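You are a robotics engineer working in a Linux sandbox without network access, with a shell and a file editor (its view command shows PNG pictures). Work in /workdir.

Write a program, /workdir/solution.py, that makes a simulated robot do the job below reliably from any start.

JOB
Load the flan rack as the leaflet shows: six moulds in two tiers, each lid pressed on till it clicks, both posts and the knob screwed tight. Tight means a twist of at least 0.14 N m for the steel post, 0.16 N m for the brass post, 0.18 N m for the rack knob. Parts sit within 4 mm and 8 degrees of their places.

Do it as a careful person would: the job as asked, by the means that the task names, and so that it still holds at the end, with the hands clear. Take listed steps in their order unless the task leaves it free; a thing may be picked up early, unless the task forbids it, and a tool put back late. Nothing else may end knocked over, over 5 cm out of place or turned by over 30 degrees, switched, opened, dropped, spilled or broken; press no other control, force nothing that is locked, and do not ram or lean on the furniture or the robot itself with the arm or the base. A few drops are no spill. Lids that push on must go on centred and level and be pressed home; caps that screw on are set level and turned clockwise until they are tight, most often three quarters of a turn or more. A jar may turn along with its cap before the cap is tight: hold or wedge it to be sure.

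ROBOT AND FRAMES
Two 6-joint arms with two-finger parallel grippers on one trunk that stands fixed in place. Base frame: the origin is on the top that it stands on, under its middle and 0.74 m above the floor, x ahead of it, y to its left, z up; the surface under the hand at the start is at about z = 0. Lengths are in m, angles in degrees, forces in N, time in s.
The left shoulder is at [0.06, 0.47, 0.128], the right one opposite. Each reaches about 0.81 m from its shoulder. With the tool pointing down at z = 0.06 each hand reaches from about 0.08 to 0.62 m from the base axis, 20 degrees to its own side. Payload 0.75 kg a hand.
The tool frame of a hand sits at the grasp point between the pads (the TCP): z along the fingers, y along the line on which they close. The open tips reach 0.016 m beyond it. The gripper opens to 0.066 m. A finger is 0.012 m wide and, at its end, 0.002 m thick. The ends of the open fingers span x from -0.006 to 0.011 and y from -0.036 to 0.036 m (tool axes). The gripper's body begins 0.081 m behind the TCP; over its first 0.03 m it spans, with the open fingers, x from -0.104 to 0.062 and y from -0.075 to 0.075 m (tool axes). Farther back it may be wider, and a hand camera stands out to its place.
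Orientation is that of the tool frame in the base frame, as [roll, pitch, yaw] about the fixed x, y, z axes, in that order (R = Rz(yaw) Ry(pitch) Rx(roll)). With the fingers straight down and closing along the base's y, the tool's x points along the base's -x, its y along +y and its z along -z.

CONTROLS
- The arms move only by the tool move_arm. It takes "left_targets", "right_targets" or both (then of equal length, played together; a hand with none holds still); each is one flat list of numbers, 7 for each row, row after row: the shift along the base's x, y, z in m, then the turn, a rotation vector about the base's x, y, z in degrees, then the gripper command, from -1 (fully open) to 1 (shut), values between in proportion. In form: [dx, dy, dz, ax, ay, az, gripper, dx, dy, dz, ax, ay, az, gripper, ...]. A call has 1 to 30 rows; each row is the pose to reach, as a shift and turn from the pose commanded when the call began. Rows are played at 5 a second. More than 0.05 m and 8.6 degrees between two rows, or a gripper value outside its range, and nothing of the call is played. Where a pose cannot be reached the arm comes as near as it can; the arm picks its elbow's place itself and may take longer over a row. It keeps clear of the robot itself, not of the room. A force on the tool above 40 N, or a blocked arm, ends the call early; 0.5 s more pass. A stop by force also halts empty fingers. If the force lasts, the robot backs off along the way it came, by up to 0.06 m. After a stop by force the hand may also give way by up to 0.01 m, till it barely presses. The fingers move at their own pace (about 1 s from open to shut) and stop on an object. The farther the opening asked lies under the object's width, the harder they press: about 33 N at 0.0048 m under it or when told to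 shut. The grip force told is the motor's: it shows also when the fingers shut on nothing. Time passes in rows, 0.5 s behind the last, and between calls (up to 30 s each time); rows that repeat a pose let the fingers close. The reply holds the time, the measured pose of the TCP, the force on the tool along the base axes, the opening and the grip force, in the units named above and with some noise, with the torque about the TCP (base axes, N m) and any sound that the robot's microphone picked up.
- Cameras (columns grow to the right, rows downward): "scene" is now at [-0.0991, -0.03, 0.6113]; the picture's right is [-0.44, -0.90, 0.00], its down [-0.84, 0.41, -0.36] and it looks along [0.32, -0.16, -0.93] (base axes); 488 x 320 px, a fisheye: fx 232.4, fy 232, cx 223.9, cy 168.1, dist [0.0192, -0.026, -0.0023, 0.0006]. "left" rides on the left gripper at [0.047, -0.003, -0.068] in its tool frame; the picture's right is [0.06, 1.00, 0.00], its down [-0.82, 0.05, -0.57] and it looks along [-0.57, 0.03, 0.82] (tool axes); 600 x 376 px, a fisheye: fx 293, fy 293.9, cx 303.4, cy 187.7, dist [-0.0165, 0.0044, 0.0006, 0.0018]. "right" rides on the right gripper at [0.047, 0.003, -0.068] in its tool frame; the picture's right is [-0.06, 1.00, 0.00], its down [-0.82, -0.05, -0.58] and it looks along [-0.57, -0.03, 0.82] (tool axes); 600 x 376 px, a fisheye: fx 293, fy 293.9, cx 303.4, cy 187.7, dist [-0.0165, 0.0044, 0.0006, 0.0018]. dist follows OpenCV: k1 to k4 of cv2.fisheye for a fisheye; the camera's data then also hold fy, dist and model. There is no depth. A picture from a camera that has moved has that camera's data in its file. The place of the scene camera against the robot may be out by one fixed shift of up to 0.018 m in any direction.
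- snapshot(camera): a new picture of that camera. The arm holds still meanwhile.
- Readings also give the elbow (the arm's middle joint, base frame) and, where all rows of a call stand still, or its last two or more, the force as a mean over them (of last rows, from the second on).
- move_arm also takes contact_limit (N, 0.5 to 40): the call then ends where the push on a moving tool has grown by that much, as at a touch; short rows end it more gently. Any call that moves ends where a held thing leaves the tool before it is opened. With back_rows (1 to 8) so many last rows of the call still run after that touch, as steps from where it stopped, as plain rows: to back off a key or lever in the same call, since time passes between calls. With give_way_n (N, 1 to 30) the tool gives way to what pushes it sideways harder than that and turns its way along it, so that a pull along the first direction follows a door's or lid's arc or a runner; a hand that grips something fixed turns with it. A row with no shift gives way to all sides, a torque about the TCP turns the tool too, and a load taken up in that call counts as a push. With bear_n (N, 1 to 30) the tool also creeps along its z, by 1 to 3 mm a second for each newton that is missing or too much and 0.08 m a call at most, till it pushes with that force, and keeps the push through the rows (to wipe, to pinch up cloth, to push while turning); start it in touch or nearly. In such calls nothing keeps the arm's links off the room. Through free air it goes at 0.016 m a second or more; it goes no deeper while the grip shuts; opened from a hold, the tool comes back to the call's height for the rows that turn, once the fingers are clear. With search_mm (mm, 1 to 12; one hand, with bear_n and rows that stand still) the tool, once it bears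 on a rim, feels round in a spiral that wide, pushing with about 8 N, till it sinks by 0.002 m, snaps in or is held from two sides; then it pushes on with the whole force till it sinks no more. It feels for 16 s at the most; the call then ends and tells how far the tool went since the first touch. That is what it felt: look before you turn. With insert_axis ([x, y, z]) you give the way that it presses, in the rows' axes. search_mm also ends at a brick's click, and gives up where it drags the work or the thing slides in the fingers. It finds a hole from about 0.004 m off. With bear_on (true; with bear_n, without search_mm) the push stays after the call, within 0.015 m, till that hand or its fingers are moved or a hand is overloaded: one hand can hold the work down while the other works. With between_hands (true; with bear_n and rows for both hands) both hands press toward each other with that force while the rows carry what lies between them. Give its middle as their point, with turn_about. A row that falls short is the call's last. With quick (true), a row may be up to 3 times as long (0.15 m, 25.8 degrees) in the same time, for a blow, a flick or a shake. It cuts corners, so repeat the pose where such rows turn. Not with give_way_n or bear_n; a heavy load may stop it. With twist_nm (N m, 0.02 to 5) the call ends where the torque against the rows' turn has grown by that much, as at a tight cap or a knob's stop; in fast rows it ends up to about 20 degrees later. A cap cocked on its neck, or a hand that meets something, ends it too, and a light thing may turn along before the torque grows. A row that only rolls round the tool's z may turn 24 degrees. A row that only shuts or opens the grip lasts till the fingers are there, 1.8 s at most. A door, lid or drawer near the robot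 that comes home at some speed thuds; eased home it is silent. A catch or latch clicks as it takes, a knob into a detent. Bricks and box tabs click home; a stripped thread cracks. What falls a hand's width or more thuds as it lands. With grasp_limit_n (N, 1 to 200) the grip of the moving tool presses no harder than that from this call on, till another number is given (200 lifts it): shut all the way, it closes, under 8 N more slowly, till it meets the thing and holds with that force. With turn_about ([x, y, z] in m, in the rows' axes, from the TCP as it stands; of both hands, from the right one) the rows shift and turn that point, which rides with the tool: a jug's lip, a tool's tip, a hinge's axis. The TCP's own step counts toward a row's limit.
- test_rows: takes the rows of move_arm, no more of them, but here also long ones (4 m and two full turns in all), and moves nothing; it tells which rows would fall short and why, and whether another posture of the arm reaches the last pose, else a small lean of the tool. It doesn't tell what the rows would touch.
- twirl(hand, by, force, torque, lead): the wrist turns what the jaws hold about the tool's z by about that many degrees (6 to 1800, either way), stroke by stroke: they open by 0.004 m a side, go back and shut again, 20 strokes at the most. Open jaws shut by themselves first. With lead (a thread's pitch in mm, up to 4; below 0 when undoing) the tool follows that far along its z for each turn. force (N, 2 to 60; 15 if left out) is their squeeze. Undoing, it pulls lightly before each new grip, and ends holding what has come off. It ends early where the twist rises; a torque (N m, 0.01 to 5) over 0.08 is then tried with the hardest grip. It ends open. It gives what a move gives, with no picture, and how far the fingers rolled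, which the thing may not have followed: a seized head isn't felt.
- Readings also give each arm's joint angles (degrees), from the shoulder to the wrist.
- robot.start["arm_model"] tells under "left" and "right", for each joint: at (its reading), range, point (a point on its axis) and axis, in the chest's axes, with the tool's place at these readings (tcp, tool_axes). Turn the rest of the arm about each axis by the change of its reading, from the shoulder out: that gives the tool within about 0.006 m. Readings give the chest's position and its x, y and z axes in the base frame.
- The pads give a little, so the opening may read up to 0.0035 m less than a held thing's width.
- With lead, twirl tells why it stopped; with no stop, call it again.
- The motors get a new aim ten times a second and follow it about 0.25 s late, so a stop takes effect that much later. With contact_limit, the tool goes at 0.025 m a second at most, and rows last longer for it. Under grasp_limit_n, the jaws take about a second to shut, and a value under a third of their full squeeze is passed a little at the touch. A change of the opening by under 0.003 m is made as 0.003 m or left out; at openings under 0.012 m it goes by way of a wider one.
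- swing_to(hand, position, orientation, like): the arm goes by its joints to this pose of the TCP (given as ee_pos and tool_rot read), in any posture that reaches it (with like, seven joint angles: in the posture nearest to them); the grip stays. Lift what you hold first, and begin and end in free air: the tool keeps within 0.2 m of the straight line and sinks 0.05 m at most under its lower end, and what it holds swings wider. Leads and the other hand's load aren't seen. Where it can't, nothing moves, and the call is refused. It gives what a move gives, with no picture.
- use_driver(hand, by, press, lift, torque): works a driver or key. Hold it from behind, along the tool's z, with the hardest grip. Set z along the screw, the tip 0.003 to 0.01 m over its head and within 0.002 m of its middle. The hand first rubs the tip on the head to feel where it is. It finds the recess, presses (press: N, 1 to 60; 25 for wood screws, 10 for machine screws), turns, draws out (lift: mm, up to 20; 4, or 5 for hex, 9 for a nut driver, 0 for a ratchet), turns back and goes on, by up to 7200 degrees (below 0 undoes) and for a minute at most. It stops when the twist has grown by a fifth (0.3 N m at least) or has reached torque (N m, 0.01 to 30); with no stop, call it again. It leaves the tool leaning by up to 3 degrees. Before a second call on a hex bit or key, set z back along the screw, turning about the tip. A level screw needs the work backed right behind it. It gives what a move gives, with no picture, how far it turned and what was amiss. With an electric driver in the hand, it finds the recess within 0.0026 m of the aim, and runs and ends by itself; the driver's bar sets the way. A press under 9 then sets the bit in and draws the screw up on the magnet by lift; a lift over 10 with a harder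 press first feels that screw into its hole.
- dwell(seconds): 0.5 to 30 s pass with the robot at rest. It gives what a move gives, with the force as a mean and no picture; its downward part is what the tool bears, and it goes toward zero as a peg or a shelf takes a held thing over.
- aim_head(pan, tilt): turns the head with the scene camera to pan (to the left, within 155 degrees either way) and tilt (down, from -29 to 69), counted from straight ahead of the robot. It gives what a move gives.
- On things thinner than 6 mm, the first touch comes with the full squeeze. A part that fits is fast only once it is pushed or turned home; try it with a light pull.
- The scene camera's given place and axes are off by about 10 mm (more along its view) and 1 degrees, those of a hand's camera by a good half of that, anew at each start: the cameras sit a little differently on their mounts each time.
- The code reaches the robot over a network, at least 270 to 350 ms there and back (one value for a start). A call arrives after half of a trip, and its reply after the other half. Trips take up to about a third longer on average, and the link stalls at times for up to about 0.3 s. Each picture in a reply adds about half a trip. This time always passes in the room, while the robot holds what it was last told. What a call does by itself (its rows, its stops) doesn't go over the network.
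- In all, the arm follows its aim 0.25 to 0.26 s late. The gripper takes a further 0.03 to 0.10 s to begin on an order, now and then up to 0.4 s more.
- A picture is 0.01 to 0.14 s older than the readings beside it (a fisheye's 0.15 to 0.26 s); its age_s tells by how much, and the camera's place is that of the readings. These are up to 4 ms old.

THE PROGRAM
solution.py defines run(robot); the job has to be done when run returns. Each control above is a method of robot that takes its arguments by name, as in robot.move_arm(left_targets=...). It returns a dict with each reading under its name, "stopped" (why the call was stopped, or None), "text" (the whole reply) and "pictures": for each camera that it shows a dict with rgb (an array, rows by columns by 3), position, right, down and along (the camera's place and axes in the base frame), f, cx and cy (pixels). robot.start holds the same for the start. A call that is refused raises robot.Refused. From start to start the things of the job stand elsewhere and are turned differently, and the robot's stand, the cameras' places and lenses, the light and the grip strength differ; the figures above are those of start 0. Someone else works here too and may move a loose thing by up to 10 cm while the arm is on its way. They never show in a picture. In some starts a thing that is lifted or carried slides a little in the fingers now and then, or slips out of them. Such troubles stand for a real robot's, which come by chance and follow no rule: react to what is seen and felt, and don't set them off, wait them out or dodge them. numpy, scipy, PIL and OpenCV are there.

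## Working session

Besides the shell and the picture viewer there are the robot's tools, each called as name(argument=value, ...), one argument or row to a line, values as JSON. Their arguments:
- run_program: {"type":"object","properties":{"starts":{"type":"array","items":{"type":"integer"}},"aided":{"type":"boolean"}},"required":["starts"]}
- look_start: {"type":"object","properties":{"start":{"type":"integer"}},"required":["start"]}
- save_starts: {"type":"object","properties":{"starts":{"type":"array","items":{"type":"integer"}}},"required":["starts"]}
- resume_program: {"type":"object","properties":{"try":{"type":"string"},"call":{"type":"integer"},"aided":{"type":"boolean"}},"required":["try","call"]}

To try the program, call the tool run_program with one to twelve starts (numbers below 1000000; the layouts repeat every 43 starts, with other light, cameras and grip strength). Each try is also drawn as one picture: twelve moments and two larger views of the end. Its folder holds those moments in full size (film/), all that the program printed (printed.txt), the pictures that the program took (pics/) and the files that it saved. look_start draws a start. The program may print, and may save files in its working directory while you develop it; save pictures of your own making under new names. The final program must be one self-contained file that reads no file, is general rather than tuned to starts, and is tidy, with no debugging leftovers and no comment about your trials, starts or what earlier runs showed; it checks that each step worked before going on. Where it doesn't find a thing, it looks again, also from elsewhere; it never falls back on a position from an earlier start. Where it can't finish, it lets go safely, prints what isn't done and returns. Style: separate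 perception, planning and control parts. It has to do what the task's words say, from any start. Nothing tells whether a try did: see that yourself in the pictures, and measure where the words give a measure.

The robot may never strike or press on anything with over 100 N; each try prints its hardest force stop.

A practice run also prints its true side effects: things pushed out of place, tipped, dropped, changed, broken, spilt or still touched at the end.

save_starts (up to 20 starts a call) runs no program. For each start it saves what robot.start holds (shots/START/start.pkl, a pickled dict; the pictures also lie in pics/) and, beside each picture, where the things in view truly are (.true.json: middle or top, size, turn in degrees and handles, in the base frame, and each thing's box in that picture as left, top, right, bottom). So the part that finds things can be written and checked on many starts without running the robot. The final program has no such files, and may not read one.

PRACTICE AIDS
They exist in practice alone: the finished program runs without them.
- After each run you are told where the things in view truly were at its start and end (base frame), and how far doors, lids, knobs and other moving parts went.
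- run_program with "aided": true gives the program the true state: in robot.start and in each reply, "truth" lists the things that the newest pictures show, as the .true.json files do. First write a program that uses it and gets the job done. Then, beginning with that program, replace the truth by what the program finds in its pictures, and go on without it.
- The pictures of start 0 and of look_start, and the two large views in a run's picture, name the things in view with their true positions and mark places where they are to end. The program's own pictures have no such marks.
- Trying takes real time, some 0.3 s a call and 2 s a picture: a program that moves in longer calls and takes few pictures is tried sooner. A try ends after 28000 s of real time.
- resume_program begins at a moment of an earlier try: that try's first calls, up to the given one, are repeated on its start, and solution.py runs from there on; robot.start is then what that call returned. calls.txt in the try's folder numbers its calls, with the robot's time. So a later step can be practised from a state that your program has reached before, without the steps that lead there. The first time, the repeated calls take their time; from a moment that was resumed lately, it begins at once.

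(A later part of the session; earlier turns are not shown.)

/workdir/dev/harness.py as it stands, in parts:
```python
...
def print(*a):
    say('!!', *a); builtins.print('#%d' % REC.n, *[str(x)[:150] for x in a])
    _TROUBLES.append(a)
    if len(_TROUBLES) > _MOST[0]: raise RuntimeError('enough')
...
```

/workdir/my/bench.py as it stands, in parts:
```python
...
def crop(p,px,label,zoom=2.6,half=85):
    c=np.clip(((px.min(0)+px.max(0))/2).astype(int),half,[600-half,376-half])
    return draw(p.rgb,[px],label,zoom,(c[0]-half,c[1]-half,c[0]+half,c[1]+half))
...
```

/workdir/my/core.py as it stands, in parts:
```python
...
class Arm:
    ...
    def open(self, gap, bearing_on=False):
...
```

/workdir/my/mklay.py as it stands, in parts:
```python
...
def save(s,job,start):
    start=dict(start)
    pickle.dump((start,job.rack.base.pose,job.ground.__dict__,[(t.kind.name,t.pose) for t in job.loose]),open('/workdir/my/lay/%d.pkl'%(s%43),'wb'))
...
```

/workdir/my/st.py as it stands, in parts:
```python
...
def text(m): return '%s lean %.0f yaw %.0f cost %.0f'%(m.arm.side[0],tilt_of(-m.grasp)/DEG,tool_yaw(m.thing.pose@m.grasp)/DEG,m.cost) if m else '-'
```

run_program(
  starts=[125,136,227,220,219,218,229,236,244,232],
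)

```text
start 125: the program ran to its end; ended at 2752 s after 1506 calls; force stops 0; side effects: none; picture: runs/048_start125/film.png
truly, at the start (base frame, m): flan rack base middle [0.338, -0.075, 0.013], turned -79.0 degrees; flan mould middle [0.247, 0.352, 0.027], turned 136.0 degrees; flan mould middle [0.236, 0.238, 0.027], turned 103.0 degrees; flan mould middle [0.122, 0.258, 0.021], turned 29.0 degrees; flan mould middle [0.298, 0.1, 0.027], turned -90.0 degrees; flan mould middle [0.384, 0.1, 0.027], turned -90.0 degrees; flan mould middle [0.468, 0.1, 0.027], turned -90.0 degrees; rack shelf middle [0.406, 0.282, 0.013], turned -90.0 degrees; rack cover middle [0.406, -0.422, 0.013], turned -90.0 degrees; mould lid middle [0.233, -0.48, 0.017], turned -90.0 degrees; mould lid middle [0.233, -0.39, 0.017], turned -90.0 degrees; mould lid middle [0.12, -0.31, 0.011], turned 141.0 degrees; mould lid middle [0.298, -0.24, 0.017], turned -90.0 degrees; mould lid middle [0.384, -0.24, 0.017], turned -90.0 degrees; mould lid middle [0.468, -0.24, 0.017], turned -90.0 degrees; steel post middle [0.312, 0.168, 0.052], turned -90.0 degrees
truly, at the end (base frame, m): flan rack base middle [0.338, -0.075, 0.013], turned -80.0 degrees; flan mould middle [0.283, -0.086, 0.106], turned 78.0 degrees; flan mould middle [0.358, -0.022, 0.035], turned 94.0 degrees; flan mould middle [0.284, -0.085, 0.035], turned 31.0 degrees; flan mould middle [0.375, -0.117, 0.035], turned -149.0 degrees; rack shelf middle [0.338, -0.075, 0.089], turned 161.0 degrees; rack cover middle [0.339, -0.074, 0.16], turned -48.0 degrees; mould lid middle [0.284, -0.085, 0.062], turned -77.0 degrees; mould lid middle [0.358, -0.022, 0.062], turned -38.0 degrees;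 mould lid middle [0.283, -0.086, 0.132], turned -68.0 degrees; steel post middle [0.338, -0.075, 0.06], turned 178.0 degrees; brass post middle [0.338, -0.075, 0.136], turned -68.0 degrees; rack knob middle [0.338, -0.075, 0.181], turned -2.0 degrees; lid tray middle [0.348, -0.36, 0.006], turned -90.0 degrees; mould tray middle [0.348, 0.22, 0.006], turned -90.0 degrees; yellow t-shirt middle [0.391, 0.518, 0.037], its own corners (two of the hem, then the upper outer ends) [[0.388, 0.522, 0.029], [0.397, 0.513, 0.006], [0.413, 0.587, 0.006], [0.402, 0.438, 0.026]], the middle of its top edge [0.453, 0.522, 0.01], 21% lying open
Trouble: the shelf does not go into its seat.
Trouble: the brass post does not show on its stud.
Trouble: the brass post does not show on its stud.
Trouble: there is no way past the things on the table.
The rack is loaded.

start 136: the program ran to its end; ended at 1825 s after 1058 calls; force stops 0; side effects: none; picture: runs/048_start136/film.png
truly, at the start (base frame, m): flan rack base middle [0.248, -0.065, 0.013], turned -178.0 degrees; flan mould middle [0.235, 0.357, 0.027], turned -7.0 degrees; flan mould middle [0.233, 0.25, 0.027], turned -90.0 degrees; flan mould middle [0.159, 0.137, 0.021], turned -107.0 degrees; flan mould middle [0.298, 0.1, 0.027], turned -90.0 degrees; flan mould middle [0.384, 0.1, 0.027], turned -90.0 degrees; flan mould middle [0.468, 0.1, 0.027], turned -90.0 degrees; rack shelf middle [0.406, 0.282, 0.013], turned -90.0 degrees; rack cover middle [0.406, -0.422, 0.013], turned -90.0 degrees; mould lid middle [0.233, -0.48, 0.017], turned -90.0 degrees; mould lid middle [0.233, -0.39, 0.017], turned -90.0 degrees; mould lid middle [0.233, -0.3, 0.017], turned -90.0 degrees; mould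 lid middle [0.298, -0.24, 0.017], turned -90.0 degrees; mould lid middle [0.384, -0.24, 0.017], turned -90.0 degrees; mould lid middle [0.468, -0.24, 0.017], turned -90.0 degrees; steel post middle [0.312, 0.168, 0.052], turned -90.0 degrees
truly, at the end (base frame, m): flan rack base middle [0.248, -0.066, 0.013], turned -179.0 degrees; flan mould middle [0.247, -0.01, 0.106], turned -6.0 degrees; flan mould middle [0.299, -0.092, 0.106], turned 153.0 degrees; flan mould middle [0.297, -0.093, 0.035], turned -128.0 degrees; flan mould middle [0.2, -0.096, 0.035], turned -110.0 degrees; flan mould middle [0.201, -0.095, 0.106], turned -81.0 degrees; rack shelf middle [0.249, -0.066, 0.089], turned -178.0 degrees; rack cover middle [0.249, -0.065, 0.16], turned -30.0 degrees; mould lid middle [0.247, -0.01, 0.132], turned -30.0 degrees; mould lid middle [0.297, -0.093, 0.062], turned -50.0 degrees; mould lid middle [0.2, -0.096, 0.062], turned -59.0 degrees; mould lid middle [0.299, -0.092, 0.132], turned -113.0 degrees; mould lid middle [0.201, -0.095, 0.132], turned -33.0 degrees; brass post middle [0.248, -0.066, 0.136], turned -72.0 degrees; rack knob middle [0.248, -0.066, 0.181], turned -127.0 degrees; lid tray middle [0.348, -0.36, 0.006], turned -90.0 degrees
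The rack is loaded.

start 227: the program ran to its end; ended at 1795 s after 1077 calls; force stops 0; side effects: none; picture: runs/048_start227/film.png
truly, at the start (base frame, m): flan rack base middle [0.257, -0.118, 0.013], turned 82.0 degrees; flan mould middle [0.233, 0.29, 0.027], turned -90.0 degrees; flan mould middle [0.233, 0.2, 0.027], turned -90.0 degrees; flan mould middle [0.158, 0.131, 0.021], turned -3.0 degrees; flan mould middle [0.298, 0.05, 0.027], turned -90.0 degrees; flan mould middle [0.387, 0.061, 0.027], turned -103.0 degrees; flan mould middle [0.468, 0.05, 0.027], turned -90.0 degrees; rack shelf middle [0.406, 0.232, 0.013], turned -90.0 degrees; rack cover middle [0.406, -0.472, 0.013], turned -90.0 degrees; mould lid middle [0.233, -0.53, 0.017], turned -90.0 degrees; mould lid middle [0.233, -0.44, 0.017], turned -90.0 degrees; mould lid middle [0.132, -0.354, 0.011], turned 91.0 degrees; mould lid middle [0.298, -0.29, 0.017], turned -90.0 degrees; mould lid middle [0.384, -0.29, 0.017], turned -90.0 degrees; mould lid middle [0.468, -0.29, 0.017], turned -90.0 degrees; steel post middle [0.312, 0.118, 0.052], turned -90.0 degrees
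truly, at the end (base frame, m): flan rack base middle [0.257, -0.119, 0.013], turned 82.0 degrees; flan mould middle [0.235, -0.066, 0.106], turned -128.0 degrees; flan mould middle [0.236, -0.067, 0.035], turned -107.0 degrees; flan mould middle [0.223, -0.164, 0.035], turned -20.0 degrees; flan mould middle [0.221, -0.163, 0.106], turned -171.0 degrees; rack shelf middle [0.256, -0.118, 0.089], turned -158.0 degrees; rack cover middle [0.258, -0.119, 0.16], turned -36.0 degrees; mould lid middle [0.311, -0.126, 0.132], turned -28.0 degrees; mould lid middle [0.312, -0.127, 0.062], turned -37.0 degrees; mould lid middle [0.221, -0.163, 0.132], turned 112.0 degrees; mould lid middle [0.223, -0.164, 0.062], turned -77.0 degrees; mould lid middle [0.236, -0.067, 0.062], turned -46.0 degrees; steel post middle [0.257, -0.119, 0.06], turned -151.0 degrees; brass post middle [0.257, -0.119, 0.136], turned -59.0 degrees; rack knob middle [0.257, -0.119, 0.181], turned -61.0 degrees; lid tray middle [0.348, -0.41, 0.006], turned -90.0 degrees
The rack is loaded.

start 220: the program ran to its end; ended at 1881 s after 1077 calls; force stops 0; side effects: none; picture: runs/048_start220/film.png
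truly, at the start (base frame, m): flan rack base middle [0.273, -0.067, 0.013], turned -92.0 degrees; flan mould middle [0.233, 0.34, 0.027], turned -90.0 degrees; flan mould middle [0.233, 0.25, 0.027], turned -90.0 degrees; flan mould middle [0.165, 0.136, 0.021], turned -113.0 degrees; flan mould middle [0.298, 0.1, 0.027], turned -90.0 degrees; flan mould middle [0.385, 0.13, 0.027], turned -22.0 degrees; flan mould middle [0.468, 0.1, 0.027], turned -90.0 degrees; rack shelf middle [0.378, 0.287, 0.013], turned -88.0 degrees; rack cover middle [0.406, -0.422, 0.013], turned -90.0 degrees; mould lid middle [0.233, -0.48, 0.017], turned -90.0 degrees; mould lid middle [0.233, -0.39, 0.017], turned -90.0 degrees; mould lid middle [0.123, -0.343, 0.011], turned -64.0 degrees; mould lid middle [0.298, -0.24, 0.017], turned -90.0 degrees; mould lid middle [0.384, -0.24, 0.017], turned -90.0 degrees; mould lid middle [0.468, -0.24, 0.017], turned -90.0 degrees; steel post middle [0.312, 0.168, 0.052], turned -90.0 degrees
truly, at the end (base frame, m): flan rack base middle [0.273, -0.067, 0.013], turned -93.0 degrees; flan mould middle [0.302, -0.02, 0.106], turned -141.0 degrees; flan mould middle [0.298, -0.117, 0.035], turned -146.0 degrees; flan mould middle [0.216, -0.065, 0.035], turned -102.0 degrees; flan mould middle [0.299, -0.117, 0.106], turned -45.0 degrees; flan mould middle [0.217, -0.066, 0.106], turned -111.0 degrees; rack shelf middle [0.273, -0.067, 0.089], turned -92.0 degrees; rack cover middle [0.273, -0.068, 0.16], turned -29.0 degrees; mould lid middle [0.217, -0.066, 0.132], turned -48.0 degrees; mould lid middle [0.216, -0.065, 0.062], turned -60.0 degrees; mould lid middle [0.298, -0.117, 0.062], turned -102.0 degrees; mould lid middle [0.299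, -0.117, 0.132], turned -53.0 degrees; brass post middle [0.273, -0.067, 0.136], turned -87.0 degrees; rack knob middle [0.273, -0.067, 0.181], turned -67.0 degrees; lid tray middle [0.348, -0.36, 0.006], turned -90.0 degrees; yellow t-shirt middle [0.391, 0.518, 0.037], its own corners (two of the hem, then the upper outer ends) [[0.388, 0.522, 0.029], [0.397, 0.513, 0.006], [0.413, 0.587, 0.006], [0.402, 0.438, 0.026]], the middle of its top edge [0.453, 0.522, 0.01], 21% lying open
The rack is loaded.

start 219: the program ran to its end; ended at 2011 s after 1132 calls; force stops 0; side effects: none; picture: runs/048_start219/film.png
truly, at the start (base frame, m): flan rack base middle [0.322, -0.122, 0.013], turned -99.0 degrees; flan mould middle [0.103, 0.187, 0.021], turned 84.0 degrees; flan mould middle [0.233, 0.223, 0.027], turned 69.0 degrees; flan mould middle [0.221, 0.105, 0.027], turned -118.0 degrees; flan mould middle [0.298, 0.05, 0.027], turned -90.0 degrees; flan mould middle [0.457, 0.043, 0.027], turned -120.0 degrees; flan mould middle [0.545, 0.17, 0.021], turned 175.0 degrees; rack shelf middle [0.406, 0.232, 0.013], turned -90.0 degrees; rack cover middle [0.406, -0.472, 0.013], turned -90.0 degrees; mould lid middle [0.233, -0.53, 0.017], turned -90.0 degrees; mould lid middle [0.233, -0.44, 0.017], turned -90.0 degrees; mould lid middle [0.127, -0.298, 0.011], turned 1.0 degrees; mould lid middle [0.298, -0.29, 0.017], turned -90.0 degrees; mould lid middle [0.384, -0.29, 0.017], turned -90.0 degrees; mould lid middle [0.468, -0.29, 0.017], turned -90.0 degrees; steel post middle [0.312, 0.118, 0.052], turned -90.0 degrees
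truly, at the end (base frame, m): flan rack base middle [0.322, -0.122, 0.013], turned -99.0 degrees; flan mould middle [0.266, -0.114, 0.035], turned 70.0 degrees; flan mould middle [0.342, -0.174, 0.035], turned -147.0 degrees; flan mould middle [0.357, -0.078, 0.035], turned -110.0 degrees; flan mould middle [0.267, -0.114, 0.106], turned 123.0 degrees; flan mould middle [0.344, -0.174, 0.106], turned -161.0 degrees; rack shelf middle [0.322, -0.122, 0.089], turned 142.0 degrees; rack cover middle [0.323, -0.121, 0.16], turned -38.0 degrees; mould lid middle [0.344, -0.174, 0.132], turned 1.0 degrees; mould lid middle [0.357, -0.078, 0.062], turned -49.0 degrees; mould lid middle [0.266, -0.114, 0.062], turned 3.0 degrees; mould lid middle [0.356, -0.078, 0.132], turned -68.0 degrees; mould lid middle [0.267, -0.114, 0.132], turned -69.0 degrees; steel post middle [0.322, -0.122, 0.06], turned -84.0 degrees; rack knob middle [0.322, -0.122, 0.181], turned -74.0 degrees; lid tray middle [0.348, -0.41, 0.006], turned -90.0 degrees
The rack is loaded.

start 218: the program ran to its end; ended at 2001 s after 1150 calls; force stops 0; side effects: none; picture: runs/048_start218/film.png
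truly, at the start (base frame, m): flan rack base middle [0.379, -0.065, 0.013], turned 3.0 degrees; flan mould middle [0.233, 0.34, 0.027], turned -90.0 degrees; flan mould middle [0.233, 0.25, 0.027], turned -90.0 degrees; flan mould middle [0.22, 0.157, 0.027], turned 129.0 degrees; flan mould middle [0.298, 0.1, 0.027], turned -90.0 degrees; flan mould middle [0.385, 0.089, 0.027], turned -136.0 degrees; flan mould middle [0.468, 0.1, 0.027], turned -90.0 degrees; rack shelf middle [0.406, 0.282, 0.013], turned -90.0 degrees; rack cover middle [0.406, -0.422, 0.013], turned -90.0 degrees; mould lid middle [0.233, -0.48, 0.017], turned -90.0 degrees; mould lid middle [0.233, -0.39, 0.017], turned -90.0 degrees; mould lid middle [0.053, -0.198, 0.011], turned 118.0 degrees; mould lid middle [0.298, -0.24, 0.017], turned -90.0 degrees; mould lid middle [0.384, -0.24, 0.017], turned -90.0 degrees; mould lid middle [0.468, -0.24, 0.017], turned -90.0 degrees; steel post middle [0.312, 0.168, 0.052], turned -90.0 degrees
truly, at the end (base frame, m): flan rack base middle [0.379, -0.065, 0.013], turned 2.0 degrees; flan mould middle [0.38, -0.122, 0.106], turned -129.0 degrees; flan mould middle [0.381, -0.121, 0.035], turned -138.0 degrees; flan mould middle [0.427, -0.038, 0.106], turned 110.0 degrees; flan mould middle [0.426, -0.035, 0.035], turned -109.0 degrees; flan mould middle [0.33, -0.039, 0.035], turned -153.0 degrees; flan mould middle [0.33, -0.039, 0.106], turned -161.0 degrees; rack shelf middle [0.379, -0.066, 0.089], turned -119.0 degrees; rack cover middle [0.379, -0.064, 0.16], turned -60.0 degrees; mould lid middle [0.427, -0.038, 0.132], turned -76.0 degrees; mould lid middle [0.33, -0.039, 0.062], turned -58.0 degrees; mould lid middle [0.33,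 -0.039, 0.132], turned -62.0 degrees; brass post middle [0.379, -0.065, 0.136], turned -80.0 degrees; rack knob middle [0.379, -0.065, 0.181], turned -85.0 degrees; lid tray middle [0.348, -0.36, 0.006], turned -90.0 degrees; yellow t-shirt middle [0.391, 0.518, 0.037], its own corners (two of the hem, then the upper outer ends) [[0.388, 0.522, 0.029], [0.397, 0.513, 0.006], [0.413, 0.587, 0.006], [0.402, 0.438, 0.026]], the middle of its top edge [0.453, 0.522, 0.01], 21% lying open
The rack is loaded.

start 229: the program ran to its end; ended at 2111 s after 1202 calls; force stops 0; side effects: none; picture: runs/048_start229/film.png
truly, at the start (base frame, m): flan rack base middle [0.374, -0.065, 0.013], turned 90.0 degrees; flan mould middle [0.233, 0.34, 0.027], turned -90.0 degrees; flan mould middle [0.233, 0.25, 0.027], turned -90.0 degrees; flan mould middle [0.215, 0.172, 0.027], turned 174.0 degrees; flan mould middle [0.298, 0.1, 0.027], turned -90.0 degrees; flan mould middle [0.384, 0.1, 0.027], turned -90.0 degrees; flan mould middle [0.468, 0.1, 0.027], turned -90.0 degrees; rack shelf middle [0.38, 0.284, 0.013], turned -90.0 degrees; rack cover middle [0.406, -0.422, 0.013], turned -90.0 degrees; mould lid middle [0.224, -0.486, 0.017], turned -179.0 degrees; mould lid middle [0.233, -0.39, 0.017], turned -90.0 degrees; mould lid middle [0.121, -0.27, 0.011], turned 43.0 degrees; mould lid middle [0.298, -0.24, 0.017], turned -90.0 degrees; mould lid middle [0.384, -0.24, 0.017], turned -90.0 degrees; mould lid middle [0.468, -0.24, 0.017], turned -90.0 degrees; steel post middle [0.312, 0.168, 0.052], turned -90.0 degrees
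truly, at the end (base frame, m): flan rack base middle [0.374, -0.065, 0.013], turned 89.0 degrees; flan mould middle [0.347, -0.015, 0.106], turned -114.0 degrees; flan mould middle [0.345, -0.113, 0.035], turned -130.0 degrees; flan mould middle [0.347, -0.016, 0.035], turned 175.0 degrees; flan mould middle [0.344, -0.112, 0.106], turned 175.0 degrees; rack shelf middle [0.374, -0.064, 0.089], turned -152.0 degrees; rack cover middle [0.375, -0.064, 0.16], turned -60.0 degrees; mould lid middle [0.347, -0.015, 0.132], turned -113.0 degrees; mould lid middle [0.347, -0.016, 0.062], turned -55.0 degrees; mould lid middle [0.429, -0.066, 0.132], turned -58.0 degrees; mould lid middle [0.345, -0.113, 0.062], turned -72.0 degrees; steel post middle [0.374, -0.065, 0.06], turned -116.0 degrees; rack knob middle [0.374, -0.065, 0.181], turned -82.0 degrees; lid tray middle [0.348, -0.36, 0.006], turned -90.0 degrees; yellow t-shirt middle [0.391, 0.518, 0.037], its own corners (two of the hem, then the upper outer ends) [[0.388, 0.522, 0.029], [0.397, 0.513, 0.006], [0.413, 0.587, 0.006], [0.402, 0.438, 0.026]], the middle of its top edge [0.453, 0.522, 0.01], 21% lying open; mould tray middle [0.348, 0.22, 0.006], turned -90.0 degrees
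The rack is loaded.

start 236: the program ran to its end; ended at 1837 s after 1133 calls; force stops 0; side effects: none; picture: runs/048_start236/film.png
truly, at the start (base frame, m): flan rack base middle [0.326, -0.123, 0.013], turned -84.0 degrees; flan mould middle [0.233, 0.29, 0.027], turned -90.0 degrees; flan mould middle [0.251, 0.153, 0.027], turned 84.0 degrees; flan mould middle [0.154, 0.149, 0.021], turned 42.0 degrees; flan mould middle [0.255, 0.048, 0.027], turned -9.0 degrees; flan mould middle [0.33, 0.043, 0.027], turned -100.0 degrees; flan mould middle [0.429, 0.032, 0.027], turned -106.0 degrees; rack shelf middle [0.406, 0.232, 0.013], turned -90.0 degrees; rack cover middle [0.408, -0.48, 0.013], turned -84.0 degrees; mould lid middle [0.233, -0.53, 0.017], turned -90.0 degrees; mould lid middle [0.233, -0.44, 0.017], turned -90.0 degrees; mould lid middle [0.233, -0.35, 0.017], turned -90.0 degrees; mould lid middle [0.298, -0.29, 0.017], turned -90.0 degrees; mould lid middle [0.384, -0.29, 0.017], turned -90.0 degrees; mould lid middle [0.468, -0.29, 0.017], turned -90.0 degrees; steel post middle [0.312, 0.118, 0.052], turned -90.0 degrees
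truly, at the end (base frame, m): flan rack base middle [0.326, -0.123, 0.013], turned -84.0 degrees; flan mould middle [0.347, -0.072, 0.106], turned 177.0 degrees; flan mould middle [0.27, -0.129, 0.035], turned 43.0 degrees; flan mould middle [0.359, -0.168, 0.106], turned 48.0 degrees; flan mould middle [0.348, -0.072, 0.035], turned -103.0 degrees; flan mould middle [0.27, -0.13, 0.106], turned -99.0 degrees; rack shelf middle [0.325, -0.123, 0.089], turned -83.0 degrees; rack cover middle [0.325, -0.123, 0.16], turned -53.0 degrees; mould lid middle [0.359, -0.168, 0.132], turned -85.0 degrees; mould lid middle [0.347, -0.072, 0.132], turned -64.0 degrees; mould lid middle [0.348, -0.072, 0.062], turned -63.0 degrees; mould lid middle [0.27, -0.129, 0.062], turned -83.0 degrees; mould lid middle [0.27, -0.13, 0.132], turned -26.0 degrees; rack knob middle [0.326, -0.123, 0.181], turned -70.0 degrees; lid tray middle [0.348, -0.41, 0.006], turned -90.0 degrees; yellow t-shirt middle [0.391, 0.468, 0.037], its own corners (two of the hem, then the upper outer ends) [[0.388, 0.472, 0.029], [0.397, 0.463, 0.006], [0.412, 0.537, 0.006], [0.402, 0.388, 0.026]], the middle of its top edge [0.453, 0.472, 0.01], 21% lying open
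The rack is loaded.

start 244: the program ran to its end; ended at 2024 s after 1177 calls; force stops 0; side effects: none; picture: runs/048_start244/film.png
truly, at the start (base frame, m): flan rack base middle [0.232, -0.055, 0.013], turned -89.0 degrees; flan mould middle [0.233, 0.34, 0.027], turned -90.0 degrees; flan mould middle [0.146, 0.247, 0.021], turned 109.0 degrees; flan mould middle [0.233, 0.16, 0.027], turned -90.0 degrees; flan mould middle [0.314, 0.104, 0.027], turned -178.0 degrees; flan mould middle [0.384, 0.1, 0.027], turned -90.0 degrees; flan mould middle [0.468, 0.1, 0.027], turned -90.0 degrees; rack shelf middle [0.406, 0.282, 0.013], turned -90.0 degrees; rack cover middle [0.406, -0.422, 0.013], turned -90.0 degrees; mould lid middle [0.233, -0.48, 0.017], turned -90.0 degrees; mould lid middle [0.233, -0.39, 0.017], turned -90.0 degrees; mould lid middle [0.11, -0.321, 0.011], turned -6.0 degrees; mould lid middle [0.298, -0.24, 0.017], turned -90.0 degrees; mould lid middle [0.384, -0.24, 0.017], turned -90.0 degrees; mould lid middle [0.468, -0.24, 0.017], turned -90.0 degrees; steel post middle [0.312, 0.168, 0.052], turned -90.0 degrees
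truly, at the end (base frame, m): flan rack base middle [0.232, -0.055, 0.013], turned -89.0 degrees; flan mould middle [0.259, -0.006, 0.035], turned -118.0 degrees; flan mould middle [0.261, -0.103, 0.035], turned 111.0 degrees; flan mould middle [0.261, -0.102, 0.106], turned -99.0 degrees; flan mould middle [0.258, -0.005, 0.106], turned 154.0 degrees; flan mould middle [0.176, -0.056, 0.035], turned -126.0 degrees; flan mould middle [0.177, -0.056, 0.106], turned -97.0 degrees; rack shelf middle [0.232, -0.054, 0.089], turned -88.0 degrees; rack cover middle [0.231, -0.056, 0.16], turned -28.0 degrees; mould lid middle [0.261, -0.102, 0.132], turned -19.0 degrees; mould lid middle [0.261, -0.103, 0.062], turned -30.0 degrees; mould lid middle [0.258, -0.005, 0.132], turned -24.0 degrees; mould lid middle [0.176, -0.056, 0.062], turned -66.0 degrees; mould lid middle [0.177, -0.056, 0.132], turned -58.0 degrees; brass post middle [0.232, -0.055, 0.136], turned -60.0 degrees; rack knob middle [0.232, -0.055, 0.181], turned -62.0 degrees
The rack is loaded.

start 232: the program ran to its end; ended at 2085 s after 1241 calls; force stops 0; side effects: none; picture: runs/048_start232/film.png
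truly, at the start (base frame, m): flan rack base middle [0.315, -0.076, 0.013], turned -98.0 degrees; flan mould middle [0.233, 0.34, 0.027], turned -90.0 degrees; flan mould middle [0.149, 0.226, 0.021], turned 68.0 degrees; flan mould middle [0.233, 0.16, 0.027], turned -90.0 degrees; flan mould middle [0.298, 0.1, 0.027], turned -90.0 degrees; flan mould middle [0.384, 0.1, 0.027], turned -90.0 degrees; flan mould middle [0.461, 0.108, 0.027], turned -114.0 degrees; rack shelf middle [0.406, 0.282, 0.013], turned -90.0 degrees; rack cover middle [0.406, -0.422, 0.013], turned -90.0 degrees; mould lid middle [0.233, -0.48, 0.017], turned -90.0 degrees; mould lid middle [0.233, -0.39, 0.017], turned -90.0 degrees; mould lid middle [0.142, -0.194, 0.011], turned -89.0 degrees; mould lid middle [0.298, -0.24, 0.017], turned -90.0 degrees; mould lid middle [0.384, -0.24, 0.017], turned -90.0 degrees; mould lid middle [0.468, -0.24, 0.017], turned -90.0 degrees; steel post middle [0.312, 0.168, 0.052], turned -90.0 degrees
truly, at the end (base frame, m): flan rack base middle [0.315, -0.077, 0.013], turned -98.0 degrees; flan mould middle [0.336, -0.129, 0.035], turned -160.0 degrees; flan mould middle [0.349, -0.033, 0.035], turned 82.0 degrees; flan mould middle [0.349, -0.033, 0.106], turned -108.0 degrees; flan mould middle [0.259, -0.069, 0.035], turned -98.0 degrees; flan mould middle [0.336, -0.128, 0.106], turned -129.0 degrees; flan mould middle [0.259, -0.069, 0.106], turned -133.0 degrees; rack shelf middle [0.315, -0.076, 0.089], turned -98.0 degrees; rack cover middle [0.315, -0.076, 0.16], turned -37.0 degrees; mould lid middle [0.336, -0.129, 0.062], turned -49.0 degrees; mould lid middle [0.349, -0.033, 0.062], turned -127.0 degrees; mould lid middle [0.336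, -0.128, 0.132], turned -10.0 degrees; mould lid middle [0.259, -0.069, 0.062], turned -59.0 degrees; mould lid middle [0.259, -0.069, 0.132], turned -71.0 degrees; steel post middle [0.315, -0.077, 0.06], turned -165.0 degrees; brass post middle [0.315, -0.077, 0.136], turned -71.0 degrees
Trouble: the knob is not where it was seen.
The rack is loaded.
```

```bash
cd /workdir; ls; diff solution.py runs/048_start125/solution.py && echo same; wc solution.py; ls runs | tail -30
```

```text
dev
my
pics
runs
shots
solution.py
src
src_044
src_ctx14
src_ctx15
src_ctx16
start0
same
  2585  15736 127517 solution.py
044_start36
044_start37
044_start38
044_start39
044_start40
044_start41
044_start42
044_start75
047_start172
047_start175
047_start176
047_start177
047_start181
047_start184
047_start186
047_start193
047_start201
047_start213
047_start82
047_start93
048_start125
048_start136
048_start218
048_start219
048_start220
048_start227
048_start229
048_start232
048_start236
048_start244
```

```bash
cd /workdir; for d in runs/048_*; do echo "== $d"; ls $d | tr '\n' ' '; echo; cat $d/printed.txt; done
```

```text
== runs/048_start125
calls.txt film film.png pics printed.txt solution.py 
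Trouble: the shelf does not go into its seat.
Trouble: the brass post does not show on its stud.
Trouble: the brass post does not show on its stud.
Trouble: there is no way past the things on the table.
The rack is loaded.
== runs/048_start136
calls.txt film film.png pics printed.txt solution.py 
The rack is loaded.
== runs/048_start218
calls.txt film film.png pics printed.txt solution.py 
The rack is loaded.
== runs/048_start219
calls.txt film film.png pics printed.txt solution.py 
The rack is loaded.
== runs/048_start220
calls.txt film film.png pics printed.txt solution.py 
The rack is loaded.
== runs/048_start227
calls.txt film film.png pics printed.txt solution.py 
The rack is loaded.
== runs/048_start229
calls.txt film film.png pics printed.txt solution.py 
The rack is loaded.
== runs/048_start232
calls.txt film film.png pics printed.txt solution.py 
Trouble: the knob is not where it was seen.
The rack is loaded.
== runs/048_start236
calls.txt film film.png pics printed.txt solution.py 
The rack is loaded.
== runs/048_start244
calls.txt film film.png pics printed.txt solution.py 
The rack is loaded.
```

```bash
cd /workdir; python3 - <<'E'
from PIL import Image, ImageDraw
import glob
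ds=sorted(glob.glob('runs/048_*'))
ims=[]
for d in ds:
    im=Image.open(d+'/film.png').convert('RGB')
    w,h=im.size
    c=im.crop((0,h-400,w,h))
    ImageDraw.Draw(c).text((5,380),d,fill=(255,0,0))
    ims.append(c)
print(ims[0].size)
for k,grp in enumerate([ims[:3],ims[3:6],ims[6:8],ims[8:]]):
    o=Image.new('RGB',(grp[0].size[0],400*len(grp)))
    for i,c in enumerate(grp): o.paste(c,(0,400*i))
    o.save(f'my/end048_{k}.png')
E
ls runs/048_start232/film; ls runs/048_start232/pics | tail -6; ls runs/048_start125/pics | tail -6; tail -12 runs/048_start232/calls.txt | cut -c1-260
```

```text
(1280, 400)
00_0s.png
01_54s.png
02_103s.png
03_209s.png
04_331s.png
05_508s.png
06_703s.png
07_966s.png
08_1192s.png
09_1468s.png
10_1715s.png
11_2085s.png
942_right.json
942_right.png
955_right.json
955_right.png
997_right.json
997_right.png
937_right.json
937_right.png
963_right.json
963_right.png
989_right.json
989_right.png
1230 2065.8 s move_arm
1231 2066.9 s move_arm
1232 2067.9 s move_arm
1233 2068.9 s move_arm
1234 2069.9 s move_arm
1235 2071.1 s move_arm
1236 2072.3 s move_arm
1237 2073.3 s move_arm
1238 2075.2 s move_arm
1239 2077.2 s move_arm
1240 2079.1 s move_arm
1241 2084.9 s move_arm
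```

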